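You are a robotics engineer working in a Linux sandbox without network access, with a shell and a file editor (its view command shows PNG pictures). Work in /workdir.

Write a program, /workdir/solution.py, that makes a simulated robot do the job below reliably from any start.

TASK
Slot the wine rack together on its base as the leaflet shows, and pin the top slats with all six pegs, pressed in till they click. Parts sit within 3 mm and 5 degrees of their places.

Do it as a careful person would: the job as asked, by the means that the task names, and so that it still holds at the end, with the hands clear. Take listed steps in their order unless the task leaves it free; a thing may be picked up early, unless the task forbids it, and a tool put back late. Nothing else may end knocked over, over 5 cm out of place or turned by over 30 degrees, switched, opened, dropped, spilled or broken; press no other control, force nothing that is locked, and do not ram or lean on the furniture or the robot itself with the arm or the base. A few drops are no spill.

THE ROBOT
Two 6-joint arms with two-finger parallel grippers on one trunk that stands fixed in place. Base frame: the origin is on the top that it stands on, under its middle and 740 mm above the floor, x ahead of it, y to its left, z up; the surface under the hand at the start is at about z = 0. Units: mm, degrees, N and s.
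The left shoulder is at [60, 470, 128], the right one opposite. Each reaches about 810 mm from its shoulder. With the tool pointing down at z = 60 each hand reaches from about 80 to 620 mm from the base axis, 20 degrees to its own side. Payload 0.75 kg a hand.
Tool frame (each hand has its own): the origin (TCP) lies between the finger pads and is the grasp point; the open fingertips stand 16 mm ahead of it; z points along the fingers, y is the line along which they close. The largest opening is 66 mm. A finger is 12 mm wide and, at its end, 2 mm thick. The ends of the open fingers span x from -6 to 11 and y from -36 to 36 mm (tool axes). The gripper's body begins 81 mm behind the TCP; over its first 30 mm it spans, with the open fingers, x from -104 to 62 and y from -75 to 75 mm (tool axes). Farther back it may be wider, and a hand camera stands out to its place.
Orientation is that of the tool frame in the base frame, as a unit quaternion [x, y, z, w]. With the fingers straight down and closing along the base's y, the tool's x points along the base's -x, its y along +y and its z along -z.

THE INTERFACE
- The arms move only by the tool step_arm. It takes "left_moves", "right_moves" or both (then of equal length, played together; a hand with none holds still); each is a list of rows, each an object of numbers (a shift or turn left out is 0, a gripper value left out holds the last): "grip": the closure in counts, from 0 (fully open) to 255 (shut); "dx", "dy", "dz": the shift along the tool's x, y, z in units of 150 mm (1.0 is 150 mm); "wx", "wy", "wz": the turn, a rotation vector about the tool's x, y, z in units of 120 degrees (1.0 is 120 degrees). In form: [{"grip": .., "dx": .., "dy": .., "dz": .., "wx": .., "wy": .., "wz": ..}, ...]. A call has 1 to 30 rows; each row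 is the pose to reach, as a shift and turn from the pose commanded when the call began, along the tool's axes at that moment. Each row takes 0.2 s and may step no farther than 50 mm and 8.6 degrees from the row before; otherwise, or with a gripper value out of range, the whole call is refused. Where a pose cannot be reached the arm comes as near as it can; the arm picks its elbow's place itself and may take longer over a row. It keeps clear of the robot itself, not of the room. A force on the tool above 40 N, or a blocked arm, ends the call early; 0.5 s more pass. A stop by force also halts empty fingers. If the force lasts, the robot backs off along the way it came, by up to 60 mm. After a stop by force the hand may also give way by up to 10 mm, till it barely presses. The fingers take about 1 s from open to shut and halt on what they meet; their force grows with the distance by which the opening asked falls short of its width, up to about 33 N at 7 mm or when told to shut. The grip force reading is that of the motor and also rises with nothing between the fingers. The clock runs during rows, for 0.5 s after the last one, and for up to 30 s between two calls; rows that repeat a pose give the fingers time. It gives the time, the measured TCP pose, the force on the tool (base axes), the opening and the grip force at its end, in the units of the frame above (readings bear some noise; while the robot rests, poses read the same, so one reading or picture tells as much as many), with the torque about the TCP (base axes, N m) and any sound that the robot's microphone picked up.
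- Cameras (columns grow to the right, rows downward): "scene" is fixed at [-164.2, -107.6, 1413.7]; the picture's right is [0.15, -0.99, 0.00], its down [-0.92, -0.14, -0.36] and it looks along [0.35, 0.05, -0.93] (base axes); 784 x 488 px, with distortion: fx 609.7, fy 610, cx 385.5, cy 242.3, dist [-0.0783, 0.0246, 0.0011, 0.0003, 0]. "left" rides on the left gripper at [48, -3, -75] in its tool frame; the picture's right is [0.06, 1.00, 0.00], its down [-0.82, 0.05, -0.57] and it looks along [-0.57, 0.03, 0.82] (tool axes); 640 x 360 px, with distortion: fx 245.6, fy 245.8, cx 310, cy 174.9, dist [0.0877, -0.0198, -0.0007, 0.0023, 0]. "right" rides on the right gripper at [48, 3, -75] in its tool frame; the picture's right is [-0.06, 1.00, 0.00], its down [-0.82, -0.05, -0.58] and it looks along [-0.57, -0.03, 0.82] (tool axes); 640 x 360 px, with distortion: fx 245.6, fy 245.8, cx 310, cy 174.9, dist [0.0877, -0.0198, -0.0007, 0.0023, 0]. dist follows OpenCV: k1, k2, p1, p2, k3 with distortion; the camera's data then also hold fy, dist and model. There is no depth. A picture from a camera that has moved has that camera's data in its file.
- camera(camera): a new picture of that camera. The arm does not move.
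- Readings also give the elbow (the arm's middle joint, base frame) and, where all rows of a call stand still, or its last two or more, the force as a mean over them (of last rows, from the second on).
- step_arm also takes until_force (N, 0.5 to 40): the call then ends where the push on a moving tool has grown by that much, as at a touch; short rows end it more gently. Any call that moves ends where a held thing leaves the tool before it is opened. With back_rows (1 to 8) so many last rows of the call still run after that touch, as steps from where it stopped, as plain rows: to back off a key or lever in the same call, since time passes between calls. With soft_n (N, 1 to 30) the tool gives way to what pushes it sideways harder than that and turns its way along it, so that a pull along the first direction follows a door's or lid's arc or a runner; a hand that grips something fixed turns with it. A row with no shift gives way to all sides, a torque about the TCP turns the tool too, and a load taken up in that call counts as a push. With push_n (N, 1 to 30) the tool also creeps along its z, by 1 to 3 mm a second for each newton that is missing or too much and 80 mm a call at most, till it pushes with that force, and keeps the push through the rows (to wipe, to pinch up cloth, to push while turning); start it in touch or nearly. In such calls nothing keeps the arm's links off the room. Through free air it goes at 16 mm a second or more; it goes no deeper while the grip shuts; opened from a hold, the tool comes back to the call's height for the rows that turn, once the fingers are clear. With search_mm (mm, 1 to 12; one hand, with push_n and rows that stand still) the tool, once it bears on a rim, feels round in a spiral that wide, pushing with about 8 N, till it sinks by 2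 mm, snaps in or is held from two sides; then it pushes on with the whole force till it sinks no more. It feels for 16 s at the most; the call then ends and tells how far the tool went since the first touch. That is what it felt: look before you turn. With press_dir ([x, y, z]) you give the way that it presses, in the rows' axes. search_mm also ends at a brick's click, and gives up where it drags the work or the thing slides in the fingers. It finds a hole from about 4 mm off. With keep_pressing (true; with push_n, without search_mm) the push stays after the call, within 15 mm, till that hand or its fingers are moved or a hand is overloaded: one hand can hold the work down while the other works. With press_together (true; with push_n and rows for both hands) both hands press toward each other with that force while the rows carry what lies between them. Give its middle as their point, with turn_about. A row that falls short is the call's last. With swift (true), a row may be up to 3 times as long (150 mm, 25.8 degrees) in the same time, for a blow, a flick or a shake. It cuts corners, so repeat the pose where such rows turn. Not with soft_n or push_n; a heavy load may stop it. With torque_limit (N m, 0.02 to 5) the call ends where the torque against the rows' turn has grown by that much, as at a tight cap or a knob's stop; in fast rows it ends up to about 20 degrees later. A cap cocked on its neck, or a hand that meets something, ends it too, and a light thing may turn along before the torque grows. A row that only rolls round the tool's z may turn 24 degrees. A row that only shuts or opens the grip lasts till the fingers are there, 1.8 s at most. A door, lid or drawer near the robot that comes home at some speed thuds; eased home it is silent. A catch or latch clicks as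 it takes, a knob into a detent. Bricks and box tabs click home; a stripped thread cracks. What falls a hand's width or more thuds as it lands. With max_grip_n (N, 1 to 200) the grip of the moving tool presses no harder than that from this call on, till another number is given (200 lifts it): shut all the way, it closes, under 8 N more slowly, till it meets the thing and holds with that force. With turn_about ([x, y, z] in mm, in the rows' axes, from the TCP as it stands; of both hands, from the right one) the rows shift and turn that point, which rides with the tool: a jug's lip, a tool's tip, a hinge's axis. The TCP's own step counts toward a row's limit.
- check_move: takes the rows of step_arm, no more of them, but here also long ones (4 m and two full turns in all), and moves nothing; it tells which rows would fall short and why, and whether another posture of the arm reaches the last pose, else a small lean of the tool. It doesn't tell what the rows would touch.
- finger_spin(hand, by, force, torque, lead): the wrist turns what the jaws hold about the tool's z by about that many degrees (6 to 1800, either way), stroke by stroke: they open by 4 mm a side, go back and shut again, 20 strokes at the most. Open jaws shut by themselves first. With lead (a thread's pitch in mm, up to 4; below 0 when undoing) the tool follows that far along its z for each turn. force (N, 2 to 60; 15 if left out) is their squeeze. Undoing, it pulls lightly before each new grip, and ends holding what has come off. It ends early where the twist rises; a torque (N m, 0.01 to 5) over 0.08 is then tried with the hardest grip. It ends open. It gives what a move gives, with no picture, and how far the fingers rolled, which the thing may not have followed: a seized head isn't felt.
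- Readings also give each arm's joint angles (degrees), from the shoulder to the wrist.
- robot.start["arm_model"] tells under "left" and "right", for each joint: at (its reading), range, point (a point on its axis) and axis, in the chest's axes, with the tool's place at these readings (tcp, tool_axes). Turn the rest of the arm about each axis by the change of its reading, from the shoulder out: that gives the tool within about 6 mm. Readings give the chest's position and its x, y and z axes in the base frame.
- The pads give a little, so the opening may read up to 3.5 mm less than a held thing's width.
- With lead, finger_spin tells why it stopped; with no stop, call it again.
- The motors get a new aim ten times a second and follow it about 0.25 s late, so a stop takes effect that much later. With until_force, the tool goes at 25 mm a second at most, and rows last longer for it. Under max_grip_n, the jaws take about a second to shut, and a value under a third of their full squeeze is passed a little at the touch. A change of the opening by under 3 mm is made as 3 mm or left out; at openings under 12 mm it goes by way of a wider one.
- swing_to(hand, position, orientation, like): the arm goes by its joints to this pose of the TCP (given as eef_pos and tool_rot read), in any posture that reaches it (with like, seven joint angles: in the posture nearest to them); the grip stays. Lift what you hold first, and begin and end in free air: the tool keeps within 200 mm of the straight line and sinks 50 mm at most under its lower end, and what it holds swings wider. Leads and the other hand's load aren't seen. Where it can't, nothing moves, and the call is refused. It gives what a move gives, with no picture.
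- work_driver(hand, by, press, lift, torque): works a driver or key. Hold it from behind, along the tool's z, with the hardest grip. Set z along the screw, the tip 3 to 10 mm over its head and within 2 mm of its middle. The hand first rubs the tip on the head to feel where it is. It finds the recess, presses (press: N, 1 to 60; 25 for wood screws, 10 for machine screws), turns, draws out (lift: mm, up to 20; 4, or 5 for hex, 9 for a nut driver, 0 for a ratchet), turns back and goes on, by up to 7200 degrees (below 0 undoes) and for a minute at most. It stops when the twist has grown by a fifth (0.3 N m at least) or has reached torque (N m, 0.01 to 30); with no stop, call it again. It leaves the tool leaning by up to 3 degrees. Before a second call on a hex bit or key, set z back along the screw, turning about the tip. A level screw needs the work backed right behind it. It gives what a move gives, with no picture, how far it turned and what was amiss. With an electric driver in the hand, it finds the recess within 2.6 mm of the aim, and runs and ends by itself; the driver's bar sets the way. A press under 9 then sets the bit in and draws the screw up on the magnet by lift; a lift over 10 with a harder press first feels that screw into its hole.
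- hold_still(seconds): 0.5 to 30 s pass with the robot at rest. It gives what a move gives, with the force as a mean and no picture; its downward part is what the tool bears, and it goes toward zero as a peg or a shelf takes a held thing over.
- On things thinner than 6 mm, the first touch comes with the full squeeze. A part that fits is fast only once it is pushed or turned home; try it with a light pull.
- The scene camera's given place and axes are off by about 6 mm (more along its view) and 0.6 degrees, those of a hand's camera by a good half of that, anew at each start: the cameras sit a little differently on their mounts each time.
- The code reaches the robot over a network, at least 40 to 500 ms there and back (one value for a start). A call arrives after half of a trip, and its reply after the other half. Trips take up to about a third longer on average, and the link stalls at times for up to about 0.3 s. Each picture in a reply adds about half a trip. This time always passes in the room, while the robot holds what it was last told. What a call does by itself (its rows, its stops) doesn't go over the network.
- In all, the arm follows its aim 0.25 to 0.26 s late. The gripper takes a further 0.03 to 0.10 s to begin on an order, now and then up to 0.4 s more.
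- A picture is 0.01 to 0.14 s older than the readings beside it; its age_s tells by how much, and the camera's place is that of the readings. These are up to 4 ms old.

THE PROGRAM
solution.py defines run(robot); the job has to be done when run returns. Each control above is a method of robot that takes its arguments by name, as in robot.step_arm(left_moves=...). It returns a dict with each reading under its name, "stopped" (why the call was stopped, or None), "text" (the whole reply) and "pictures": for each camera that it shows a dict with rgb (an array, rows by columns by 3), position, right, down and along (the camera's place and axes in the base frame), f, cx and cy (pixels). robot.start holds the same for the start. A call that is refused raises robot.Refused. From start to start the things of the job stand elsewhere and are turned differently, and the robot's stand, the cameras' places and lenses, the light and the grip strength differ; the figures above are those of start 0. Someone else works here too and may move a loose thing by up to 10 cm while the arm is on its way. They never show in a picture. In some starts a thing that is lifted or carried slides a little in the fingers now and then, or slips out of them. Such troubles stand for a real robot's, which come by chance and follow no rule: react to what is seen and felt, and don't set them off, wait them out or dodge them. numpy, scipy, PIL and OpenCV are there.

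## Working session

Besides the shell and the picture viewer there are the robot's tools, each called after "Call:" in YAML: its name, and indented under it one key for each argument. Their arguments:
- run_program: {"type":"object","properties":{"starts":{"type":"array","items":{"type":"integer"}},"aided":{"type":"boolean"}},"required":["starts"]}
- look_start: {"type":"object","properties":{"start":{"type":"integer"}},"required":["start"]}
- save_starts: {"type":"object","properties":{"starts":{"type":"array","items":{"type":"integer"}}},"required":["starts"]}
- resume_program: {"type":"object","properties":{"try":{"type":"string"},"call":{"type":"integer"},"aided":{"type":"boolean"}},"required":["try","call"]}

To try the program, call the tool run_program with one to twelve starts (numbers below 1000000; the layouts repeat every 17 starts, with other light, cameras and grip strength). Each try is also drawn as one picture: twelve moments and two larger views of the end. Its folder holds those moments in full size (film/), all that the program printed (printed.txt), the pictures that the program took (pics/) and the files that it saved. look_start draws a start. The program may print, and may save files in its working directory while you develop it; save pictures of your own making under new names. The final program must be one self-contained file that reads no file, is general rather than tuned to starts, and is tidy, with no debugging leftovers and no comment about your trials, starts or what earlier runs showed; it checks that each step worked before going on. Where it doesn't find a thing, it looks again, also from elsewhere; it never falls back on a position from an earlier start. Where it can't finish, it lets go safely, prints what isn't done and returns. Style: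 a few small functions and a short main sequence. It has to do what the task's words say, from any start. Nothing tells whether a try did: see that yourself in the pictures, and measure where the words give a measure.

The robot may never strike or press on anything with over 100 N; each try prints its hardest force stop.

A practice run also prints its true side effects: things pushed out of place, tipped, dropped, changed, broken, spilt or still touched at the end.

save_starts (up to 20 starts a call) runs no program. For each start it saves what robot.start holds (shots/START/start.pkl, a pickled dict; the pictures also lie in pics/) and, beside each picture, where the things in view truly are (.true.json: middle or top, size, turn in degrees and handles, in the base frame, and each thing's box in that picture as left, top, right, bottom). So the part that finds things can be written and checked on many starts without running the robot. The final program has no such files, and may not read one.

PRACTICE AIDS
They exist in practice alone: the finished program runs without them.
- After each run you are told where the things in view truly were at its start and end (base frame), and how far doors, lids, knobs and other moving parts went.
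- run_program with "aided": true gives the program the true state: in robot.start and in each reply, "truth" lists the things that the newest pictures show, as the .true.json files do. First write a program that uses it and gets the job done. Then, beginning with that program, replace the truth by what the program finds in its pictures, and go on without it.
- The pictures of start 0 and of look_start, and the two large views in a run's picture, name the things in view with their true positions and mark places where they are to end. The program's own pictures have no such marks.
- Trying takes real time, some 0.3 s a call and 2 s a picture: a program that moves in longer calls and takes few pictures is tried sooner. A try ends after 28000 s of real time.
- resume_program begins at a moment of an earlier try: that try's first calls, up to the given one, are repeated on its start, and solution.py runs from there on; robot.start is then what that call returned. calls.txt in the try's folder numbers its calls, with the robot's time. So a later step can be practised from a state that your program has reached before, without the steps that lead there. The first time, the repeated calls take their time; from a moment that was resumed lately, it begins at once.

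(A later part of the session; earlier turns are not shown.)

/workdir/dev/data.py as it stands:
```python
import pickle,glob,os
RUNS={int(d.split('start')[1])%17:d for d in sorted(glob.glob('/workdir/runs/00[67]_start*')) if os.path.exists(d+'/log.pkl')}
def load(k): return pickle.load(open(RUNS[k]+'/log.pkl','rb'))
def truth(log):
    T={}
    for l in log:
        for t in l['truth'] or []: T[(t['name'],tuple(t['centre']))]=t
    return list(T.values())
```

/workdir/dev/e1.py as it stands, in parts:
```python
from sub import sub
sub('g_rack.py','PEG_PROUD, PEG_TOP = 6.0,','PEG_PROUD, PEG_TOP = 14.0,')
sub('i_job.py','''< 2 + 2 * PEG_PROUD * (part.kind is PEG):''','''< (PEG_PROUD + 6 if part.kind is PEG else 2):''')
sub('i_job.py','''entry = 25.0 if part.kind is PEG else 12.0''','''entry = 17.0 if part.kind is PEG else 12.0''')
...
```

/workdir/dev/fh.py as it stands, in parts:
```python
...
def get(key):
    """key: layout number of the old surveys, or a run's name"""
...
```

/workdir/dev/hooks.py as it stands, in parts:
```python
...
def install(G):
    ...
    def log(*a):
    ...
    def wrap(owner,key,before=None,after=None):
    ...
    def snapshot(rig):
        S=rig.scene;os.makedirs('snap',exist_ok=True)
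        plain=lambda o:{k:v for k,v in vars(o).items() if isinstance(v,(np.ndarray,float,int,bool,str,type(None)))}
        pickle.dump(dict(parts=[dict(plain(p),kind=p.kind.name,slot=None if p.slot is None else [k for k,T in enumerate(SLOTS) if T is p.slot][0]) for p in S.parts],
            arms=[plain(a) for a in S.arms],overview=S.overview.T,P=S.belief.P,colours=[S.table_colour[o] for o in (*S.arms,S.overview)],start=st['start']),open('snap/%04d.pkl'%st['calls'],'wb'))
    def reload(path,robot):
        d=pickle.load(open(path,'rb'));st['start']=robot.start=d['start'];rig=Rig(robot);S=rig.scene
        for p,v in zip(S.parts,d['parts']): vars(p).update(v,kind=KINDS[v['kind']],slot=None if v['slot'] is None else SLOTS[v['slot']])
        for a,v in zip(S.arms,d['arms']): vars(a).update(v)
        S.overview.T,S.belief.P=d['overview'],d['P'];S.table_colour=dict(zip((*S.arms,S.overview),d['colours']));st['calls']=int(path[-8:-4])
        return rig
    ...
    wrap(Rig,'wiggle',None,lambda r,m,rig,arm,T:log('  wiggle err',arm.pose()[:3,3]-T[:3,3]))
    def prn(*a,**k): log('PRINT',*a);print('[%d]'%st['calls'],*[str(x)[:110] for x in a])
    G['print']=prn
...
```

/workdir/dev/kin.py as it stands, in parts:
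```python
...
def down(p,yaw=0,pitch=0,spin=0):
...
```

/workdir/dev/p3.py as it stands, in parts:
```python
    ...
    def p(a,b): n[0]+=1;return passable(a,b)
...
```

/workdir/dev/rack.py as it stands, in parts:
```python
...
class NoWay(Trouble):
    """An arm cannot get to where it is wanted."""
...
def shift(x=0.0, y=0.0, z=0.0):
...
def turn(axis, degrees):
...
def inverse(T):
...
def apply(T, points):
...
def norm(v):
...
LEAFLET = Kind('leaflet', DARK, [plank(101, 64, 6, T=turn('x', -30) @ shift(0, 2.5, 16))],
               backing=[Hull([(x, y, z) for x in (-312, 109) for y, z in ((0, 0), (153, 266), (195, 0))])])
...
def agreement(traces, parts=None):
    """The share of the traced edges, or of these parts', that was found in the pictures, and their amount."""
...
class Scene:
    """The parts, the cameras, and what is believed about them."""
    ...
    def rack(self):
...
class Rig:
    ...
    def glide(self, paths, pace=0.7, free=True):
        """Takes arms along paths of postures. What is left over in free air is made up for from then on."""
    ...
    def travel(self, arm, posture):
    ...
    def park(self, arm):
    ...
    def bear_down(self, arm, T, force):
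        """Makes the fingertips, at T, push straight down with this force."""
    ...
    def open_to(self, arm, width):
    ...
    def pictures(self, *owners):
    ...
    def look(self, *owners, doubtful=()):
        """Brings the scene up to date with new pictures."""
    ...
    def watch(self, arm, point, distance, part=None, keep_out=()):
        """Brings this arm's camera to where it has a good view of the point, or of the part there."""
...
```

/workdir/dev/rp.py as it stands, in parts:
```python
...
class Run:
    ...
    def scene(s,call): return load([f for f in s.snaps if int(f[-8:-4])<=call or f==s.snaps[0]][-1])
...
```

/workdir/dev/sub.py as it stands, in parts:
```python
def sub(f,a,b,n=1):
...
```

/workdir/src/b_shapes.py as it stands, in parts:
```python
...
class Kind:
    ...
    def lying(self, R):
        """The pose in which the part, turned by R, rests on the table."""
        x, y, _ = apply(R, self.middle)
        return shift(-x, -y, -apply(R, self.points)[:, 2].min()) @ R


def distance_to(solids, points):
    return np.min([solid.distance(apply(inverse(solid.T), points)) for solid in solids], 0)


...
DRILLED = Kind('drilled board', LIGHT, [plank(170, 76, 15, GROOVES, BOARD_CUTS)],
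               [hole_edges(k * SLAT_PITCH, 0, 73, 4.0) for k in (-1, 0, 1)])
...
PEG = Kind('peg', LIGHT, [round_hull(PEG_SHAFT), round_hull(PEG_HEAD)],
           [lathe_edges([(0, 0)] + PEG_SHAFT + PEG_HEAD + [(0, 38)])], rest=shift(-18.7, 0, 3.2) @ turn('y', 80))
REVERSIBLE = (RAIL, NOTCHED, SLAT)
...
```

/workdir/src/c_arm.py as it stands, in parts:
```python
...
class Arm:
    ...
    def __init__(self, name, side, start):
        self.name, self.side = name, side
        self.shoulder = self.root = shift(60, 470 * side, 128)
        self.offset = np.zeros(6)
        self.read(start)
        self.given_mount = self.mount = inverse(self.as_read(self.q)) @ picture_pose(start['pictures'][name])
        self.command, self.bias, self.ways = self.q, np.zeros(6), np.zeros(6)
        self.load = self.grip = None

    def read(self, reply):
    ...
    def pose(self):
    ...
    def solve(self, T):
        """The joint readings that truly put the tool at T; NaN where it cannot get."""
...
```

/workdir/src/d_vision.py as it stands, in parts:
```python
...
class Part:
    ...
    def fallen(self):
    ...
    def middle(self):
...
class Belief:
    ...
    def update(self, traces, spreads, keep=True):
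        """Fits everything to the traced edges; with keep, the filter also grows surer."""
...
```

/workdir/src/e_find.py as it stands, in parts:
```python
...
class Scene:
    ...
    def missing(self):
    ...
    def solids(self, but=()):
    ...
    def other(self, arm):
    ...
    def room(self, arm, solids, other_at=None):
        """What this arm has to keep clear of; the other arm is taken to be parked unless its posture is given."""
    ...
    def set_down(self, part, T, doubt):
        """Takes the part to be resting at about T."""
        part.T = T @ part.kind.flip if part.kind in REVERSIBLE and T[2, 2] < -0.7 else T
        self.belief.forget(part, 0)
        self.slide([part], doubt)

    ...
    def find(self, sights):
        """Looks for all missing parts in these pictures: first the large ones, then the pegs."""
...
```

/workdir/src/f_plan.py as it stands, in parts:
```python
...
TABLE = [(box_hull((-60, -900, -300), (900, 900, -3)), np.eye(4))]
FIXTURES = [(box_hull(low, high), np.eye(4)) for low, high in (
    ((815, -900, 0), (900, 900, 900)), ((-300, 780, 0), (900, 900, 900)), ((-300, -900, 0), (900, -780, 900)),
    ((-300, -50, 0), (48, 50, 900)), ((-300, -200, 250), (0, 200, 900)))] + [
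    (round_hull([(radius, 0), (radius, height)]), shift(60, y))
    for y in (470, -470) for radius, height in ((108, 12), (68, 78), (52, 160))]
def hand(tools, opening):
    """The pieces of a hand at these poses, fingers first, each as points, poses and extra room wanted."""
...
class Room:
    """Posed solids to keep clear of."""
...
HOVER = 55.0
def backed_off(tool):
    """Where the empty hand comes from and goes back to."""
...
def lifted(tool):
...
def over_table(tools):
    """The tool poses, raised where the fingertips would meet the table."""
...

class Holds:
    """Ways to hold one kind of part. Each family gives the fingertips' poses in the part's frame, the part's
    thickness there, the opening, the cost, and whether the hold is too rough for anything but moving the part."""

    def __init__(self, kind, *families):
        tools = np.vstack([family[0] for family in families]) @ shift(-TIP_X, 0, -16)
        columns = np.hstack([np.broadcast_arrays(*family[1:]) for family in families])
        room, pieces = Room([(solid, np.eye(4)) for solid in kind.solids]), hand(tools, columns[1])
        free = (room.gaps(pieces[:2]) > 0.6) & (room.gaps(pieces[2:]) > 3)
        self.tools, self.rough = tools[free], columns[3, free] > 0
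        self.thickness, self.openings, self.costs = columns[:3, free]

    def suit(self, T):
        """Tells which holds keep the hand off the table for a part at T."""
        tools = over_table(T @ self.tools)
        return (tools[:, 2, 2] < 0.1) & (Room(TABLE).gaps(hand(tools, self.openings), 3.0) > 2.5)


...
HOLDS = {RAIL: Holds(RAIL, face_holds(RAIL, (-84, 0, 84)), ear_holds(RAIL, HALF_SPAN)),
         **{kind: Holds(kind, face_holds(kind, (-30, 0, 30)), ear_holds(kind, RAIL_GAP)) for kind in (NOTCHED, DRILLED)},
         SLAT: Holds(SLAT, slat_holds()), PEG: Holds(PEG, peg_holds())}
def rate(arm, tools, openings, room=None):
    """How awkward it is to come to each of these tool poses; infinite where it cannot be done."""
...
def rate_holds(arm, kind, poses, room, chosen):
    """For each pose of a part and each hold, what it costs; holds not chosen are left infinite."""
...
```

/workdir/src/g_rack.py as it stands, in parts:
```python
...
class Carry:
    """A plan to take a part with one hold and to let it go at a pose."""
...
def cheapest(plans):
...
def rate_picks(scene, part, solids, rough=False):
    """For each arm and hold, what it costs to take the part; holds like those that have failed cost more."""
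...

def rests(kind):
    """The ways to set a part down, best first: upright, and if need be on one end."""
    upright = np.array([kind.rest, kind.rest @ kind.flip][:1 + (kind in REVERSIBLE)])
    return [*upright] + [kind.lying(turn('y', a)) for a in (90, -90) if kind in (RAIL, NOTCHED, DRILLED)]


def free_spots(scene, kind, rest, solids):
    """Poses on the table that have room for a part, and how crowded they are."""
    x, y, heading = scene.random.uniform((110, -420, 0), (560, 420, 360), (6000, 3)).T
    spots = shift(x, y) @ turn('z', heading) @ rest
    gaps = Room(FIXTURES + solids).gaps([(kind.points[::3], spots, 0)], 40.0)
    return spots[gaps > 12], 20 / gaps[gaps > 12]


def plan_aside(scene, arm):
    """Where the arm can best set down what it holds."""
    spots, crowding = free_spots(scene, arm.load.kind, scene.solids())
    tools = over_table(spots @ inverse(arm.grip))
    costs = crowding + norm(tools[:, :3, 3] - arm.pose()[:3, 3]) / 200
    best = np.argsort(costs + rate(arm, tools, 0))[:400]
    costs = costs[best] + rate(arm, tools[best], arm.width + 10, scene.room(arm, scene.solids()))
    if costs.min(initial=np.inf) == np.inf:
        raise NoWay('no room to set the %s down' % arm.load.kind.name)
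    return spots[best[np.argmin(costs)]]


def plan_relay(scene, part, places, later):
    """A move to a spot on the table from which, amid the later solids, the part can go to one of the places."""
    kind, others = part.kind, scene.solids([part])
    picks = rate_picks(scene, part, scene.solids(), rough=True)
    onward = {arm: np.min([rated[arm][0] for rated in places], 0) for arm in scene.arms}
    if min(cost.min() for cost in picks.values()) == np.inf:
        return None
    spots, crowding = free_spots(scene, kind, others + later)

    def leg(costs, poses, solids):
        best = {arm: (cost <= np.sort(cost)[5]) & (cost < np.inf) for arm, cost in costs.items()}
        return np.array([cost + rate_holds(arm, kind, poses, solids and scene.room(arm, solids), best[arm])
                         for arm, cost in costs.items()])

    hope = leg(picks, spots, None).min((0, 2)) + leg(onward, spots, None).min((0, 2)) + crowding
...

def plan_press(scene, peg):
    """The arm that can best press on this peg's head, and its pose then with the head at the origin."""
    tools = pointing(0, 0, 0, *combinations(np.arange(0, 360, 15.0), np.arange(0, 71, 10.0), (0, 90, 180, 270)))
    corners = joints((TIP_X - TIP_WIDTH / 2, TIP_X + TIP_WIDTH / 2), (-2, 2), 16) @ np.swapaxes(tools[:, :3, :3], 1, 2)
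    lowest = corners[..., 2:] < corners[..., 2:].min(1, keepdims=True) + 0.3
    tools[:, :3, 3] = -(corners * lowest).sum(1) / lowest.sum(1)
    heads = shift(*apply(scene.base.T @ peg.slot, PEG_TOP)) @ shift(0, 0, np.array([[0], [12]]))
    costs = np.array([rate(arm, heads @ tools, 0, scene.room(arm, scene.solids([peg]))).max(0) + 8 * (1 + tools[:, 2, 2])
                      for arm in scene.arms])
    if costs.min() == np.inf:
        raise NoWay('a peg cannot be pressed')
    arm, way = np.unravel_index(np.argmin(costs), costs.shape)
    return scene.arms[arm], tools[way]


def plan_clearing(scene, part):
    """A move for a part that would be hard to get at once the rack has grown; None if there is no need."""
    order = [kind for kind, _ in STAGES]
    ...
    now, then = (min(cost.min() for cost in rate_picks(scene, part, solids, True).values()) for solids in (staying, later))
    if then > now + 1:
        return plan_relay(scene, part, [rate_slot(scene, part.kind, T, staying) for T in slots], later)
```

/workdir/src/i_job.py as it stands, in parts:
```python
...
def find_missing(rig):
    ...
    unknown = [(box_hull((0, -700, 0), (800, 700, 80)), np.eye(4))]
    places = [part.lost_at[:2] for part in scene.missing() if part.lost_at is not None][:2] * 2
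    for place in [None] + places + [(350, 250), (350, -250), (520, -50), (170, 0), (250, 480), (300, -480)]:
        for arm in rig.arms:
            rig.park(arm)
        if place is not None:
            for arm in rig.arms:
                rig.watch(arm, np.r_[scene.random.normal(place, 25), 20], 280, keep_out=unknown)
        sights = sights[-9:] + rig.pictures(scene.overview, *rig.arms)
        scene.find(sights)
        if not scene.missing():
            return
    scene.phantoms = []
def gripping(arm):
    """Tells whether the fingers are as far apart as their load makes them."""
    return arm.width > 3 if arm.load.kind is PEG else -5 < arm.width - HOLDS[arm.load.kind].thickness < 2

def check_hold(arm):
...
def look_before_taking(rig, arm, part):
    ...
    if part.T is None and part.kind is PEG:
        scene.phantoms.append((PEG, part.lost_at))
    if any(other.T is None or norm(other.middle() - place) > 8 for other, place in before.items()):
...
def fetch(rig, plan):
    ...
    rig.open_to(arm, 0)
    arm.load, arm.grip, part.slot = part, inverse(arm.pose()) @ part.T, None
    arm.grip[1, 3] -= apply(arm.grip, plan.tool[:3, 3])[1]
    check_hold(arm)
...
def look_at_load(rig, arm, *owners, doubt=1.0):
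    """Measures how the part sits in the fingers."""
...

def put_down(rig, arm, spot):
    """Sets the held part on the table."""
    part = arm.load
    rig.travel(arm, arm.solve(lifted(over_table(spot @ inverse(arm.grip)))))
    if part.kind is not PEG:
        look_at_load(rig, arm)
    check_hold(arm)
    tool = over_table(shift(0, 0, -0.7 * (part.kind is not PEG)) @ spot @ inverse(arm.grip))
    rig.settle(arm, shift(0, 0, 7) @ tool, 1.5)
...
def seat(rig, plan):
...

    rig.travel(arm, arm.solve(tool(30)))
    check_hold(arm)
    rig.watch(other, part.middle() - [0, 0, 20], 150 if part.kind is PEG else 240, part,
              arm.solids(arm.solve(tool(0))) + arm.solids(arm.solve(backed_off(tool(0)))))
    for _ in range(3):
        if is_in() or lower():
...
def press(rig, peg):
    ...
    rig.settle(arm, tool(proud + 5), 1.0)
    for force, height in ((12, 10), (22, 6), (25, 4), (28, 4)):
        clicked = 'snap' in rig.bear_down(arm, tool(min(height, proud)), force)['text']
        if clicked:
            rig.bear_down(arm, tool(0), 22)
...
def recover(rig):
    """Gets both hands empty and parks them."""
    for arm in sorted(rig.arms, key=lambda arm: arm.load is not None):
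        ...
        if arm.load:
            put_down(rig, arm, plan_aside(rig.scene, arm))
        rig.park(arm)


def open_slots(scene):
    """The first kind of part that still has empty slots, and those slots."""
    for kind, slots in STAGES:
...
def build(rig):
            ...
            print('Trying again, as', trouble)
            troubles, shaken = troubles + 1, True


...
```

```bash
cd /workdir && ./e <<'E'
from sub import sub
sub('b_shapes.py', '''        return shift(-x, -y, -apply(R, self.points)[:, 2].min()) @ R
''', '''        return shift(-x, -y, -apply(R, self.points)[:, 2].min()) @ R

    def righted(self, T):
        """A part that is the same either way up never counts as upside down."""
        return np.where(self in REVERSIBLE and T[..., 2:3, 2:3] < -0.7, T @ self.flip, T)
''')
sub('e_find.py', "part.T = T @ part.kind.flip if part.kind in REVERSIBLE and T[2, 2] < -0.7 else T", "part.T = part.kind.righted(T)")
sub('c_arm.py', "self.load = self.grip = None", "self.load = self.grip = self.thickness = None")
sub('f_plan.py', '''        tools = over_table(T @ self.tools)
        return (tools[:, 2, 2] < 0.1) & (Room(TABLE).gaps(hand(tools, self.openings), 3.0) > 2.5)
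''', '''        return clears_table(T @ self.tools, self.openings)
''')
sub('f_plan.py', '''class Holds:''', '''def clears_table(tools, openings):
    return (tools[:, 2, 2] < 0.1) & (Room(TABLE).gaps(hand(over_table(tools), openings), 3.0) > 2.5)


class Holds:''')
s=open('/workdir/src/g_rack.py').read()
a=s.index('def rests(kind):');b=s.index('def plan_press(')
new='''def rests(kind):
    """The ways to set a part down, best first. A drilled board that lay flat can only be stood on its end."""
    upright = [kind.rest, kind.rest @ kind.flip][:1 + (kind in REVERSIBLE)]
    return upright + [kind.lying(turn('y', angle)) for angle in (90, -90) if kind is DRILLED]


def free_spots(scene, kind, rest, solids):
    """Poses on the table that have room for a part, and how crowded they are."""
    x, y, heading = scene.random.uniform((110, -420, 0), (560, 420, 360), (6000, 3)).T
    spots = shift(x, y) @ turn('z', heading) @ rest
    gaps = Room(FIXTURES + solids).gaps([(kind.points[::3], spots, 0)], 40.0)
    return spots[gaps > 12], 20 / gaps[gaps > 12]


def plan_aside(scene, arm):
    """Where the arm can best set down what it holds."""
    for rest in rests(arm.load.kind):
        if clears_table(rest @ inverse(arm.grip)[None], arm.width + 10):
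            spots, crowding = free_spots(scene, arm.load.kind, rest, scene.solids())
            tools = over_table(spots @ inverse(arm.grip))
            costs = crowding + norm(tools[:, :3, 3] - arm.pose()[:3, 3]) / 200
            best = np.argsort(costs + rate(arm, tools, 0))[:400]
            costs = costs[best] + rate(arm, tools[best], arm.width + 10, scene.room(arm, scene.solids()))
            if costs.min(initial=np.inf) < np.inf:
                return spots[best[np.argmin(costs)]]
    raise NoWay('no room to set the %s down' % arm.load.kind.name)


def plan_relay(scene, part, places, later):
    """A move to a spot on the table from which, amid the later solids, the part can go to one of the places."""
    holds, plans = HOLDS[part.kind], []
    picks = rate_picks(scene, part, scene.solids([part]), rough=True)
    for rest in rests(part.kind):
        onward = {arm: np.min([rated[arm][0] for rated in places], 0) for arm in scene.arms}
        if part.kind is DRILLED and rest[2, 2] < 0.7:
            if abs(part.T[2, 1]) < 0.5:
                break
            onward = dict.fromkeys(scene.arms, np.where(holds.suit(rest) & ~holds.rough, holds.costs, np.inf))
        first = {arm: np.where(holds.suit(rest), cost, np.inf) for arm, cost in picks.items()}
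        if min(cost.min() for cost in first.values()) < np.inf:
            plans.append(best_spot(scene, part, rest, first, onward, later))
    return cheapest(plans)


def best_spot(scene, part, rest, first, onward, later):
    """The move to the spot that best suits one of the first holds and one of the onward ones."""
    kind, others = part.kind, scene.solids([part])
    spots, crowding = free_spots(scene, kind, rest, others + later)

    def leg(costs, poses, solids):
        best = {arm: (cost <= np.sort(cost)[5]) & (cost < np.inf) for arm, cost in costs.items()}
        return np.array([cost + rate_holds(arm, kind, poses, solids and scene.room(arm, solids), best[arm])
                         for arm, cost in costs.items()])

    def total(chosen, now, then):
        rest_of_way = leg(onward, kind.righted(spots[chosen]), then).min((0, 2)) + crowding[chosen]
        return leg(first, spots[chosen], now) + rest_of_way[:, None]

    for batch in np.array_split(np.argsort(total(slice(None), None, None).min((0, 2)))[:720], 6):
        costs = total(batch, others, later)
        if costs.min(initial=np.inf) < np.inf:
            arm, spot, hold = np.unravel_index(np.argmin(costs), costs.shape)
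            return Carry(0.7 * costs.min() + 4, scene.arms[arm], part, hold, spots[batch[spot]])


'''
open('/workdir/src/g_rack.py','w').write(s[:a]+new+s[b:])
sub('g_rack.py','''    """A move for a part that would be hard to get at once the rack has grown; None if there is no need."""''','''    """A move for a part that has fallen over or would be hard to get at once the rack has grown, else None."""''')
sub('g_rack.py','    if then > now + 1:','    if then > now + 1 or part.fallen():')

sub('i_job.py','''    places = [part.lost_at[:2] for part in scene.missing() if part.lost_at is not None][:2] * 2''','''    places = [part.last_seen.middle()[:2] for part in scene.missing() if part.last_seen][:2] * 2''')
sub('i_job.py','''            rig.park(arm)
        if place is not None:
            for arm in rig.arms:
                rig.watch(arm, np.r_[scene.random.normal(place, 25), 20], 280, keep_out=unknown)
        sights = sights[-9:] + rig.pictures(scene.overview, *rig.arms)
        scene.find(sights)
''','''            rig.park(arm)
        overview = rig.pictures(scene.overview)
        if place is not None:
            for arm in rig.arms:
                rig.watch(arm, np.r_[scene.random.normal(place, 25), 20], 280, keep_out=unknown)
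        sights = sights[-8:] + rig.pictures(*rig.arms)
        scene.find(overview + sights)
''')
sub('i_job.py',"arm.width - HOLDS[arm.load.kind].thickness < 2","arm.width - arm.thickness < 2")
sub('i_job.py',"scene.phantoms.append((PEG, part.lost_at))","scene.phantoms.append((PEG, part.last_seen.middle()))")
sub('i_job.py',"    arm.load, arm.grip, part.slot = part, inverse(arm.pose()) @ part.T, None\n","    arm.load, arm.grip, arm.thickness, part.slot = part, inverse(arm.pose()) @ part.T, plan.thickness, None\n")
sub('i_job.py','''def put_down(rig, arm, spot):
    """Sets the held part on the table."""
    part = arm.load
    rig.travel(arm, arm.solve(lifted(over_table(spot @ inverse(arm.grip)))))
    if part.kind is not PEG:
        look_at_load(rig, arm)
    check_hold(arm)
''','''def bring(rig, arm, tool):
    """Carries the load to above this tool pose, and has the other arm watch it there."""
    part = arm.load
    height, distance = (30, 150) if part.kind is PEG else (HOVER, 240)
    rig.travel(arm, arm.solve(shift(0, 0, height) @ tool))
    check_hold(arm)
    rig.watch(rig.scene.other(arm), part.middle() - [0, 0, 0.7 * height], distance, part,
              arm.solids(arm.solve(tool)) + arm.solids(arm.solve(backed_off(tool))))


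def put_down(rig, arm, spot):
    """Sets the held part on the table."""
    part, tool = arm.load, over_table(spot @ inverse(arm.grip))
    if part.kind is PEG:
        rig.travel(arm, arm.solve(lifted(tool)))
    else:
        bring(rig, arm, tool)
        look_at_load(rig, arm, rig.scene.other(arm))
    check_hold(arm)
''')
sub('i_job.py','''    rig.travel(arm, arm.solve(tool(30)))
    check_hold(arm)
    rig.watch(other, part.middle() - [0, 0, 20], 150 if part.kind is PEG else 240, part,
              arm.solids(arm.solve(tool(0))) + arm.solids(arm.solve(backed_off(tool(0)))))
''','''    bring(rig, arm, tool(0))
''')
sub('i_job.py','''    for force, height in ((12, 10), (22, 6), (25, 4), (28, 4)):
        clicked = 'snap' in rig.bear_down(arm, tool(min(height, proud)), force)['text']
''','''    for force in (12, 22, 25, 28, 31):
        height = np.clip((arm.pose() - tool(3.5))[2, 3], 0, min(proud, 10))
        clicked = 'snap' in rig.bear_down(arm, tool(height), force)['text']
''')
sub('i_job.py','''    """Gets both hands empty and parks them."""''','''    """Gets both hands empty, parks them and looks at what has changed."""''')
sub('i_job.py','''            put_down(rig, arm, plan_aside(rig.scene, arm))
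        rig.park(arm)
''','''            put_down(rig, arm, plan_aside(rig.scene, arm))
        rig.park(arm)
    for arm in rig.arms:
        rig.park(arm)
    rig.look(rig.scene.overview, *rig.arms)
''')
sub('i_job.py','''            troubles, shaken = troubles + 1, True
''','''            troubles, shaken, cleared = troubles + 1, True, {}
''')
E
cat dev/rp.py; cat dev/fh.py; cat dev/p3.py dev/p1.py
```

```text
import os;os.environ['OMP_NUM_THREADS']=os.environ['OPENBLAS_NUM_THREADS']='1'
from snap import *
import time
np.set_printoptions(precision=1,suppress=True,linewidth=200)
class Run:
    def __init__(s,name):
        s.dir='/workdir/runs/'+name
        cams=[int(l.split()[0]) for l in open(s.dir+'/calls.txt') if l.split()[-1]=='camera']
        files=sorted((f for f in glob.glob(s.dir+'/pics/*.png') if '/000_' not in f),key=lambda f:int(f.split('/')[-1].split('_')[0]))
        s.pics=dict(zip(cams[-len(files):],files));s.data=pickle.load(open(s.dir+'/data.pkl','rb'));s.snaps=sorted(glob.glob(s.dir+'/snap/*.pkl'))
    def scene(s,call): return load([f for f in s.snaps if int(f[-8:-4])<=call or f==s.snaps[0]][-1])
    def pose(s,S,call):
        r=[r for r in s.data if r['n']<=call]
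        if r:
            for a,v in zip(S.arms,r[-1]['arms']): a.q,a.width=v['q'],v['w']
    def sights(s,S,a,b):
        own={o.name:o for o in (*S.arms,S.overview)};out=[]
        for n,f in s.pics.items():
            if a<=n<=b:
                s.pose(S,n);out.append(Sight(own[f[:-4].split('_')[-1]],pic(f),S.arms));out[-1].n=n
                if S.table_colour: out[-1].classify(S.table_colour[out[-1].owner])
        return out
    def survey(s):
        S=Scene(pickle.load(open(s.snaps[0],'rb'))['start']);sights=s.sights(S,1,39);S.learn_colours(sights);return S,sights
def draw(s,traces,k=2):
    im=np.clip(s.image,0,255).astype(np.uint8)[...,::-1];im=cv2.resize(im,None,fx=k,fy=k,interpolation=cv2.INTER_CUBIC)
    for t in traces:
        if t.sight is s and t.part.T is not None:
            t.place();e,c=t.match(1)
            for u,a,b in zip(t.at,e,c): cv2.circle(im,tuple(np.round(u*k+(k-1)/2).astype(int)),1,(0,255,0) if abs(a)<1 and b>.15 else (255,0,0),-1)
    return im
def crops(sights,point,traces=(),r=30,k=4,cols=6,classes=True):
    ims=[]
    for s in sights:
        u=s.project(np.array(point,float))
        if s.shows(u) and apply(inverse(s.T),np.array(point,float))[2]>20:
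            def cut(im,k): return cv2.getRectSubPix(im,(2*r*k,2*r*k),tuple(u*k))
            a=cut(draw(s,traces,k),k);cv2.putText(a,'%s %s'%(s.owner.name,getattr(s,'n','')),(3,12),0,.45,(0,255,255))
            if classes: a=np.vstack([a,cut(cv2.resize(np.uint8(s.classes[...,::-1]*255),None,fx=k,fy=k),k)[r*k//2:-r*k//2]])
            ims.append(a)
    while len(ims)%cols: ims.append(ims[0]*0)
    cv2.imwrite('/tmp/p.png',np.vstack([np.hstack(ims[i:i+cols]) for i in range(0,len(ims),cols)]))
def name(S,p): return '%s%d'%(p.kind.name[0],S.parts.index(p))
"""Harness: surveys with cached calibration, and the truth of each layout."""
from rp import *
import data,d1
EXTRA={0:[(447,-483)],3:[(496,-407),(585,-183)],4:[(508,-82),(487,-10)],5:[(564,-237)],6:[(554,-156),(309,-487)],7:[(629,-197),(85,-234)],8:[(510,-222),(625,-184)],9:[(490,-316),(561,-26)],10:[(520,-61)],12:[(618,-13)],13:[(673,-172)],14:[(416,-9),(625,194)],15:[(585,-286),(434,-194)]}
if not os.path.exists('cal/truth.pkl'):
    pickle.dump({k:[(d1.NAMES[t['name']].name,t['centre'][:2],t['yaw']) for t in data.truth(data.load(k)) if t['name'] in d1.NAMES]+[('peg',list(p),0) for p in EXTRA.get(k,[])] for k in range(17)},open('cal/truth.pkl','wb'))
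TRUTH=pickle.load(open('cal/truth.pkl','rb'))
NEW=[os.path.basename(d) for d in sorted(glob.glob('/workdir/runs/01[89]_start*')+glob.glob('/workdir/runs/0[2-9]?_start*')) if glob.glob(d+'/snap/00*.pkl')]
def get(key):
    """key: layout number of the old surveys, or a run's name"""
    if isinstance(key,int): S,sights,_=d1.setup(key);k=key
    else: S,sights=Run(key).survey();k=int(key.split('start')[1])%17
    f='cal/%s.pkl'%key
    if not os.path.exists(f):
        S.find_base(sights)
        pickle.dump(([(a.offset,a.root,a.mount) for a in S.arms],S.overview.T,S.base.T,S.belief.P,S.belief.strayed,[s.wobble for s in sights]),open(f,'wb'))
    A,S.overview.T,S.base.T,P,st,W=pickle.load(open(f,'rb'));n=36+6+6
    S.belief.P[:n,:n]=P[:n,:n];S.belief.strayed[:n]=st[:n]
    for a,v in zip(S.arms,A): a.offset,a.root,a.mount=v
    for s,w in zip(sights,W): s.wobble=w;s.nudge(np.zeros(6))
    return S,sights,TRUTH[k]
def judge(S,T):
    d=[]
    for n,c,_ in T:
        ps=[p.middle()[:2]-c for p in S.known() if p.kind.name==n]
        d.append(min(ps,key=norm) if ps else np.array([999,999.]))
    m=np.median(d,0)
    missed=[(n[0],int(c[0]),int(c[1])) for (n,c,_),e in zip(T,d) if norm(e-m)>9]
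    false=[(name(S,p),*p.middle()[:2].round().astype(int).tolist()) for p in S.known() if p.kind.name in [t[0] for t in T] and min(norm(p.middle()[:2]-m-c) for n,c,_ in T if n==p.kind.name)>9]
    return m,missed,false
def keys(args): return [int(a) if a.isdigit() else a for a in args] or list(range(17))+NEW
def one(key):
    S,sights,T=get(key);t=time.process_time()
    S.find(sights);t=time.process_time()-t
    tr=S.traces(sights,S.known())
    for x in tr: x.equations(1)
    m,missed,false=judge(S,T)
    return '%s %.0fs %s missed %s false %s %s\n     %s'%(key,t,m,missed,false,[p.kind.name for p in (S.parts[1],S.parts[13]) if p.T is None],' '.join('%s%d'%(p.kind.name[0],100*agreement(tr,[p])[0]) for p in S.known()))
if __name__=='__main__':
    from multiprocessing import Pool
    with Pool(2,maxtasksperchild=1) as P:
        for r in P.imap(one,keys(sys.argv[1:])): print(r,flush=True)
import p1,rack
from p1 import *
orig=rack.route;sw=rack.shortest_way;LOG=[]
def sw2(nodes,passable):
    n=[0]
    def p(a,b): n[0]+=1;return passable(a,b)
    r=sw(nodes,p);LOG.append((len(nodes),n[0],r is None));return r
rack.shortest_way=sw2
def route(arm,goal,room):
    LOG.clear()
    try: return orig(arm,goal,room)
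    except Trouble:
        e=np.array([arm.q,goal]);print('\nNOROUTE',e[0],e[1],room.gaps(bodies(arm,e,arm.width)),arm.frames(e)[5][:,:3,3].ravel(),LOG);raise
exec(open('p1.py').read().replace('from rack import *',''))
import os;os.environ['OMP_NUM_THREADS']=os.environ['OPENBLAS_NUM_THREADS']='1'
from rack import *
from data import *
import sys,time,pickle
np.set_printoptions(precision=0,suppress=True,linewidth=200)
def world(k):
    log=load(k);S=Scene(dict(log[0]['o'],pictures=log[0]['pics']));f=pickle.load(open(f'found{k}.pkl','rb'))
    K={x.name:x for x in (BASE,LEAFLET,DRILLED,NOTCHED,HOLDER,RAIL,SLAT,PEG)}
    for p,(n,t) in zip(S.parts,f['parts']): p.kind=K[n];p.T=t
    for a,(o,r,m,g) in zip(S.arms,f['arms']): a.offset,a.root,a.mount=o,r,m;a.q=a.parked()
    return S
def lean(T): return np.degrees(np.arccos(-T[2,2]))
def do(S,c,tag=''):
    a=c.arm;a.width=c.opening;s=''
    try:
        route(a,a.solve(backed_off(c.part.T@c.tool)),S.room(a,S.solids()));a.q=a.solve(lifted(c.part.T@c.tool))
        a.load,a.grip=c.part,inverse(c.tool);a.width=HOLDS[c.part.kind].thickness
        n=len(route(a,a.solve(lifted(c.goal@c.tool)),S.room(a,S.solids())))
    except Trouble as e: s='NOROUTE%d'%(a.load is not None)
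    a.load=None;a.q=a.parked()
    print('%s%s%s%.0f/%.0f%s'%(tag,a.name[0].upper(),c.part.kind.name[0]+('' if c.slot is not None else '>'),c.cost,lean(c.goal@c.tool),s),end=' ',flush=True)
    c.part.T=c.goal
    if c.slot is not None:
        c.part.home=True;c.part.slot=c.slot
        if c.part.kind is PEG: c.part.T=S.base.T@c.slot
if __name__=='__main__':
  for k in map(int,sys.argv[1:]):
    S=world(k);t0=time.time();print(k,end=': ')
    for kind,slots in STAGES:
        free=list(slots)
        if kind is not PEG:
          for part in S.loose():
            c=plan_clearing(S,part)
            if not c: continue
            if c.cost<np.inf: do(S,c,'*')
            else: print('*stuck',part.kind.name[0],part.T[:2,3],end=' ')
        for n in range(20):
            if not free: break
            parts=[p for p in S.loose() if p.kind is kind]
            c=parts and plan_carry(S,parts,free)
            if not c: print('FAIL',kind.name,[p.T[:2,3] for p in parts],end=' ');break
            do(S,c);free=[T for T in free if T is not c.slot]
    print('%.0fs'%(time.time()-t0))
```

```bash
cd /workdir && sed -i 's/HOLDS\[c.part.kind\].thickness/c.thickness/' dev/p1.py && python3 - <<'E'
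s=open('dev/hooks.py').read()
s=s.replace("dict(plain(p),kind=p.kind.name,slot=","dict(plain(p),seen=p.last_seen and p.last_seen.T,kind=p.kind.name,slot=")
s=s.replace("        for a,v in zip(S.arms,d['arms']): vars(a).update(v)\n","""        for p in S.parts:
            if getattr(p,'seen',None) is not None: p.last_seen=G['Part'](p.kind);p.last_seen.T=p.seen
        for a,v in zip(S.arms,d['arms']): vars(a).update(v)
""")
s=s.replace("    def prn(","""    def before_bring(rig,arm,tool):
        todo=st.setdefault('drops',list(cfg.get('drop',[])))
        if arm.load.kind.name in todo and st['plan'] and st['plan'].slot is not None:
            todo.remove(arm.load.kind.name);rnd=np.random.default_rng(int(abs(arm.q[0]*1000)))
            S=rig.scene;way=G['route'](arm,arm.solve(G['lifted'](tool)),S.room(arm,S.solids(),S.other(arm).q))
            way=np.vstack([G['between'](a,b) for a,b in zip(way,way[1:])]);way=way[:2+int(rnd.uniform(*cfg.get('dropat',(0,.6)))*len(way))]
            rig.glide({arm:way[1:]});log('DROP at',arm.load.middle());w=arm.width
            rig.open_to(arm,min(w+12,66));rig.open_to(arm,0)
    wrap(G,'bring',before_bring)
    def prn(""")
open('dev/hooks.py','w').write(s)
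E
cat dev/snap.py; cd dev; (timeout 550 python3 p3.py 0 1 2 3 4 5 6 7 8 > /tmp/a.txt 2>&1 & timeout 550 python3 p3.py 9 10 11 12 13 14 15 16 > /tmp/b.txt 2>&1; wait); cat /tmp/a.txt /tmp/b.txt
```

```text
import pickle,sys,numpy as np
import rack
from rack import *
np.set_printoptions(precision=2,suppress=True,linewidth=200)
KINDS={k.name:k for k in vars(rack).values() if isinstance(k,Kind)};SLOTS=[T for _,s in STAGES for T in s]
def load(path):
    d=pickle.load(open(path,'rb'));S=Scene(d['start'])
    for p,v in zip(S.parts,d['parts']): vars(p).update(v,kind=KINDS[v['kind']],slot=None if v['slot'] is None else SLOTS[v['slot']])
    for a,v in zip(S.arms,d['arms']): vars(a).update(v)
    S.overview.T,S.belief.P=d['overview'],d['P'];S.table_colour=dict(zip((*S.arms,S.overview),d['colours']))
    return S
import json,glob,os
from PIL import Image
def pic(path):
    d=json.load(open(path[:-4]+'.json'));d['rgb']=np.array(Image.open(path).convert('RGB'));return d
def hull_lines(h):
    H=ConvexHull(h.corners);out=set()
    for i,(s,nb) in enumerate(zip(H.simplices,H.neighbors)):
        for k in range(3):
            if H.equations[i,:3]@H.equations[nb[k],:3]<.999: out.add(tuple(sorted(np.delete(s,k))))
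    return [h.corners[list(e)] for e in out]
0: *Rs>9/0 *Rp>9/35 Lr2/0 Lr3/10 Rn3/0 Rn>10/0 Ln2/10 Lr3/10 Lr3/20 Rd4/20 Rd>8/0 Ld3/10 Ls3/30 Rs4/30 Rs>10/10 Ls4/40 Rp3/55 Rp3/60 Rp3/50 Rp>9/15 Lp3/60 Rp>9/15 Lp3/55 Rp>10/35 Lp3/55 22s
1: *Lp>11/50 *Rp>10/55 *Lp>9/20 *Lp>9/5 *Lp>9/10 Lr2/0 Lr2/0 Ln2/0 Ln3/10 Lr6/0 Lr3/10 Ld4/20 Rd5/40 Ls3/10 Ls3/20 Rs>9/0 Ls3/10 Lp3/55 Lp3/55 Rp3/50 Lp3/55 Lp3/60 Lp>9/25 Lp3/50 23s
2: *Lp>9/5 *Lp>12/55 Lr2/0 Lr3/10 Rn2/10 Ln3/20 Lr3/10 Lr6/20 Rd3/20 Rd>8/0 Ld2/10 Ls3/20 Ls4/20 Rs5/40 Lp3/45 Lp3/55 Rp3/55 Rp3/60 Rp3/50 Rp5/70 16s
3: *Rp>12/45 *Rp>9/20 Lr3/10 Lr3/20 Rn2/0 Rn3/30 Lr3/20 Lr4/30 Rd3/10 Rd5/40 Rs3/30 Ls4/40 Rs5/30 Rp3/50 Rp3/50 Rp3/55 Rp3/50 Rp3/60 Rp>9/15 Lp3/50 16s
4: *Ls>9/0 *Rp>8/30 *Rp>9/30 *Rp>9/35 Lr2/10 Lr3/20 Rn2/0 Rn>8/0 Ln2/10 Lr3/10 Lr3/20 Rd4/10 Rd>8/0 Ld3/10 Ls3/30 Rs4/30 Rs5/30 Rp3/50 Rp3/50 Rp3/50 Rp4/70 Rp5/65 Rp>9/20 Lp3/60 18s
5: *Lp>12/25 *Rp>9/35 *Rp>9/45 *Rp>12/50 Lr2/0 Lr3/10 Ln7/20 Rn3/20 Lr2/10 Lr3/20 Ld4/40 Rd4/40 Ls3/20 Ls4/30 Rs>9/0 Ls4/20 Lp3/50 Rp3/50 Rp3/55 Lp3/65 Rp3/65 Rp>9/25 Lp3/55 19s
6: *Rp>8/5 Lr2/10 Lr3/20 Rn4/10 Rn4/30 Lr3/10 Lr8/30 Rd3/20 Rd5/40 Ls4/30 Rs4/30 Rs7/30 Rp3/50 Rp3/60 Rp4/70 Rp5/30 Rp>9/5 Rp3/55 Rp>9/15 
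NOROUTE [ -4. -27. 101.  -4. 104.  55.] [-82.  33.  76.   4.  47. -16.] [25. 11.] [ 271.  447.  311.  147. -104.   66.] [(416, 97, False), (438, 130, False), (410, 151, False), (360, 144, False)]
Lp3/55NOROUTE0 23s
7: *Rs>16/0 Lr2/0 Lr3/10 Rn2/0 Ln5/30 Lr3/10 Lr3/20 Rd4/20 Rd>8/0 Ld3/10 Ls3/30 Ls4/30 Rs6/40 Rp3/50 Rp3/55 Rp5/25 Lp>9/0 Lp3/50 Rp>10/15 Lp3/50 Rp>10/30 Lp3/55 26s
8: *Lp>9/30 Lr2/0 Lr2/0 Ln2/10 Ln4/20 Lr2/0 Lr7/20 Rd4/40 Ld6/20 Ls3/10 Ls3/20 Rs>9/0 Ls3/10 Lp3/50 Rp3/50 Rp3/60 Rp4/70 Rp4/70 Rp>9/25 Lp3/60 17s
9: *Rs>10/10 *Lp>10/45 Lr2/0 Lr2/10 Rn2/10 Ln3/10 Lr2/0 Lr3/20 Rd3/20 Rd>8/10 Ld2/10 Ls3/20 Rs5/40 Rs8/40 Rp3/55 Rp3/50 Rp3/60 Rp>9/10 Lp3/55 Rp>9/25 Lp3/60 Rp>13/55 Lp3/50 21s
10: *Rs>9/0 *Lp>9/5 *Rp>9/35 *Lp>9/30 *Rp>9/10 Lr2/10 Lr3/20 Rn2/0 Rn6/50 Lr3/20 Lr4/20 Rd3/10 Rd>8/10 Ld3/10 Rs3/30 Ls4/30 Rs5/30 Lp3/50 Rp3/50 Lp3/45 Rp3/55 Lp3/60 Rp>11/30 Rp3/55 19s
11: *Lp>9/5 *Rp>9/35 Lr2/0 Lr2/0 Rn5/0 Ln4/20 Lr3/10 Lr3/10 Rd3/20 Rd>8/10 Ld3/10 Ls3/20 Ls4/20 Rs5/30 Lp3/50 Rp3/50 Rp3/65 Rp3/55 Rp4/70 Rp5/60 16s
12: *Rs>9/10 *Lp>10/25 *Lp>9/0 *Lp>10/30 Lr2/0 Lr2/0 Rn3/10 Ln5/20 Lr3/20 Lr3/10 Rd4/30 Rd>8/0 Ld2/10 Ls3/10 Ls4/20 Rs>9/10 Ls4/30 Lp3/50 Lp3/55 Lp3/45 Rp3/55 Rp3/55 Rp5/35 19s
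13: *Ls>9/0 *Lp>9/5 *Rp>10/45 Lr2/0 Lr2/10 Ln2/10 Rn2/10 Lr3/10 Lr3/20 Rd4/20 Rd>8/0 Ld2/10 Ls3/20 Ls4/20 Rs8/40 Lp3/55 Rp3/55 Rp3/60 Rp3/60 Rp>10/35 Lp3/55 Rp>11/40 Lp3/50 19s
14: *Lp>9/5 *Rp>10/45 *Lp>9/15 Lr3/0 Lr3/0 Ln4/30 Ln4/20 Lr2/0 Lr7/20 Ld3/20 Rd5/40 Ls3/10 Ls3/20 Rs>9/0 Ls3/10 Lp3/50 Lp3/55 Rp3/55 Lp3/55 Rp3/55 Rp>9/35 Lp3/45 22s
15: *Rp>11/25 Lr3/10 Lr3/20 Rn3/10 Rn>10/0 Ln2/10 Lr3/20 Lr7/40 Rd4/20 Rd6/60 Ls4/40 Rs6/40 Rs>11/0 Ls6/40 Rp3/50 Rp3/50 Rp3/65 Rp3/65 Rp4/60 Rp>10/15 Lp3/60 17s
16: *Rp>11/50 *Rp>9/5 *Lp>9/40 *Rp>9/40 Lr2/0 Lr3/20 Rn2/0 Rn>10/10 Ln2/0 Lr5/10 Lr3/20 Rd3/10 Rd>8/10 Ld3/10 Ls3/30 Ls4/30 Rs5/30 Lp3/50 Rp3/50 Rp3/55 Rp3/55 Rp4/70 Rp7/50 18s
```

```bash
cd /workdir/dev && time timeout 575 python3 fh.py 2>&1 | grep -v '^     ' | cut -c1-200
```

```text
0 16s [-1.1  0.1] missed [] false [] []
1 16s [3.4 0.3] missed [] false [] []
2 16s [-0.96388372 -0.60843724] missed [] false [] []
3 16s [ 7.78096235 -0.47573793] missed [] false [] []
4 15s [ 0.55893007 -3.33524837] missed [] false [] []
5 16s [ 3.05022811 -0.76650393] missed [] false [] []
6 15s [0.26427281 2.14561085] missed [] false [] []
7 15s [1.03390341 1.18808682] missed [] false [] []
8 14s [-0.66337794  2.44123068] missed [] false [] []
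9 14s [-0.35580645 -0.75699366] missed [] false [] []
10 14s [ 0.40689962 -0.07690507] missed [] false [] []
11 15s [0.85432184 3.28831746] missed [] false [] []
12 15s [ 1.4385627  -1.30712096] missed [] false [] []
13 15s [ 0.56005818 -0.55504341] missed [] false [] []
14 16s [ 2.85747074 -0.16035872] missed [] false [] []
15 15s [ 1.76852526 -3.33568726] missed [] false [] []
16 15s [ 2.61710663 -0.94262808] missed [] false [] []
018_start34 15s [-1.02222927  1.04549898] missed [] false [] []
018_start36 16s [-1.36726343 -0.95105908] missed [] false [] []
018_start37 16s [ 7.40449983 -2.63848374] missed [] false [] []
018_start38 15s [-0.48110572  0.25451778] missed [] false [] []
018_start39 15s [6.3039422  1.14819987] missed [] false [] []
018_start40 14s [ 0.05457648 -0.80970088] missed [] false [] []
018_start41 15s [ 2.67448418 -0.15568681] missed [] false [] []
018_start42 15s [-0.31769065  2.72952743] missed [] false [] []
018_start43 15s [-0.38373604 -2.7254344 ] missed [] false [] []
018_start44 14s [1.72665826 0.15521063] missed [] false [] []
018_start45 21s [-0.82200734  2.18963677] missed [] false [] ['leaflet']
018_start46 15s [ 2.50807177 -1.92542222] missed [] false [] []
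multiprocessing.pool.RemoteTraceback: 
"""
Traceback (most recent call last):
  File "/workdir/dev/fh.py", line 33, in one
    S,sights,T=get(key);t=time.process_time()
  File "/workdir/dev/fh.py", line 12, in get
    else: S,sights=Run(key).survey();k=int(key.split('start')[1])%17
  File "/workdir/dev/rp.py", line 24, in survey
    S=Scene(pickle.load(open(s.snaps[0],'rb'))['start']);sights=s.sights(S,1,39);S.learn_colours(sights);return S,sights
  File "/workdir/dev/rack.py", line 839, in learn_colours
    colours = np.vstack([sight.table_colours() for sight in sights if sight.owner is owner])
ValueError: need at least one array to concatenate
"""

The above exception was the direct cause of the following exception:

Traceback (most recent call last):
  File "/workdir/dev/fh.py", line 42, in <module>
    for r in P.imap(one,keys(sys.argv[1:])): print(r,flush=True)
ValueError: need at least one array to concatenate
real	3m58.891s
user	7m49.700s
sys	0m3.117s
```

```bash
cd /workdir/dev && ls ../runs | tr '\n' ' '; time timeout 575 python3 fh.py $(ls ../runs | grep '^022_start[0-9]*$') 018_start45 2>&1 | cut -c1-200
```

```text
002_start1 003_start0 004_start0 004_start1 004_start11 004_start15 004_start6 004_start9 005_start0 005_start9 006_start0 006_start10 006_start2 006_start3 006_start4 006_start5 006_start7 006_start8 007_start18 007_start21 007_start23 007_start24 007_start26 007_start27 007_start28 007_start29 007_start30 007_start31 007_start32 007_start33 008_start1 008_start2 009_start2 010_start2 011_start2 012_start2 013_start1 013_start2 013_start3 013_start4 014_start1 015_start1 016_start1 017_start1 018_start34 018_start36 018_start37 018_start38 018_start39 018_start40 018_start41 018_start42 018_start43 018_start44 018_start45 018_start46 019_start1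 019_start2 020_start37 021_start37 022_start47 022_start48 022_start49 022_start50 022_start52 022_start53 022_start55 022_start56 022_start57 022_start58 022_start59 022_start60 022_start47 15s [ 0.8 -2.3] missed [] false [] []
     b82 p78 n84 n85 d78 d80 r81 r85 r85 r83 s88 s82 s82 l80 p74 p72 p61 p77 p64 p66
022_start48 14s [ 2.7 -1.3] missed [] false [] []
     b82 p82 d81 d78 n86 n80 r81 r84 r84 r84 s93 s91 s91 l89 p71 p74 p74 p77 p71 p67
022_start49 14s [ 1.1463267  -1.37047308] missed [] false [] []
     b79 p87 d82 n85 d82 n88 r88 r83 r85 r89 s96 s91 s78 l79 p70 p71 p71 p71 p70 p71
022_start50 14s [ 2.96569215 -3.89624371] missed [] false [] []
     b83 p86 n87 d83 d80 n88 r87 r85 r84 r83 s91 s81 s89 l83 p72 p70 p72 p74 p67 p75
022_start52 13s [-1.12648296 -6.75359763] missed [] false [] []
     b80 p78 n87 d77 n83 d76 r84 r88 r84 r84 s90 s93 s81 l85 p60 p69 p71 p65 p71 p72
022_start53 13s [-1.35780078 -1.13039473] missed [] false [] []
     b80 p76 n84 n87 d77 d79 r86 r86 r87 r82 s89 s92 s93 l84 p82 p86 p80 p75 p73 p65
022_start55 13s [-1.83072818 -1.62154615] missed [] false [] []
     b82 p81 d81 n86 d85 n86 r82 r81 r85 r81 s85 s73 s82 l73 p71 p68 p71 p79 p80 p69
022_start56 13s [ 2.5279394  -0.86330431] missed [] false [] []
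     b72 p79 d79 n83 d82 n86 r86 r86 r81 r80 s92 s92 s75 l79 p77 p70 p78 p78 p71 p75
022_start57 14s [-0.15430037  1.98662163] missed [] false [] []
     b89 p86 d83 d85 n85 n85 r84 r86 r79 r80 s93 s80 s77 l83 p75 p72 p75 p69 p70 p47
022_start58 14s [2.5554163  0.12758025] missed [] false [] []
     b84 p80 d75 n88 d81 n82 r83 r83 r83 r83 s92 s80 s80 l75 p73 p82 p65 p66 p79 p68
022_start59 15s [-1.15379806 -0.47199153] missed [] false [] []
     b87 p89 n85 n86 d80 d77 r85 r89 r88 r83 s96 s89 s92 l80 p73 p76 p68 p76 p70 p80
022_start60 14s [ 2.92471543 -2.57224941] missed [] false [] []
     b81 p78 n81 d76 n84 d76 r80 r85 r83 r82 s87 s78 s74 l83 p71 p70 p72 p62 p70 p70
018_start45 20s [-0.82200734  2.18963677] missed [] false [] ['leaflet']
     b80 p82 n81 d76 n80 d72 r87 r86 r84 r84 s95 s91 s75 p72 p76 p75 p76 p62 p65
real	2m6.557s
user	3m53.320s
sys	0m1.508s
```

```bash
cd /workdir/dev && cat > /tmp/t.py <<'E'
import sys;sys.path.insert(0,'/workdir/dev')
from fh import *
import rack
S,sights,T=get('018_start45')
print(pickle.load(open(Run('018_start45').snaps[0],'rb'))['parts'][13]['T'])
o=Scene.sift
def sift(s,parts,sights):
    fresh=[p for p in parts if p.T is not None and p.kind is LEAFLET]
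    T=[p.T for p in fresh]
    ol=rack.likeness
    def lk(tr,ps=None):
        r=ol(tr,ps)
        if ps[0].kind is LEAFLET: print(ps[0].T[:3,3],np.degrees(np.arctan2(ps[0].T[1,0],ps[0].T[0,0])),r,agreement(tr,ps))
        return r
    rack.likeness=lk
    r=o(s,parts,sights);rack.likeness=ol
    return r
Scene.sift=sift
S.find(sights)
E
python3 /tmp/t.py; ls ../runs/018_start45/pics | head -5
```

```text
[[ -0.    1.    0.  565.7]
 [ -1.   -0.    0.  252.6]
 [  0.   -0.    1.   -0. ]
 [  0.    0.    0.    1. ]]
[565.6 254.7  -0.1] -91.14439972314484 (np.float64(0.4276529856914707), np.float64(446.2297280502778)) (np.float64(0.7169477737405833), np.float64(446.2297280502778))
[795.4 -86.2  -0.1] -80.49517094648115 (np.float64(0.03093994181175405), np.float64(264.89278679185054)) (np.float64(0.03093994181175405), np.float64(264.89278679185054))
[789.2 -80.1  -0.1] -82.36955347272571 (np.float64(0.042376987825526166), np.float64(272.7965006553857)) (np.float64(0.042376987825526166), np.float64(272.7965006553857))
[789.3 -80.6  -0.1] -82.3008397693958 (np.float64(0.04330421503742822), np.float64(284.33055461893105)) (np.float64(0.04330421503742822), np.float64(284.33055461893105))
000_left.json
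000_left.png
000_right.json
000_right.png
000_scene.json
```

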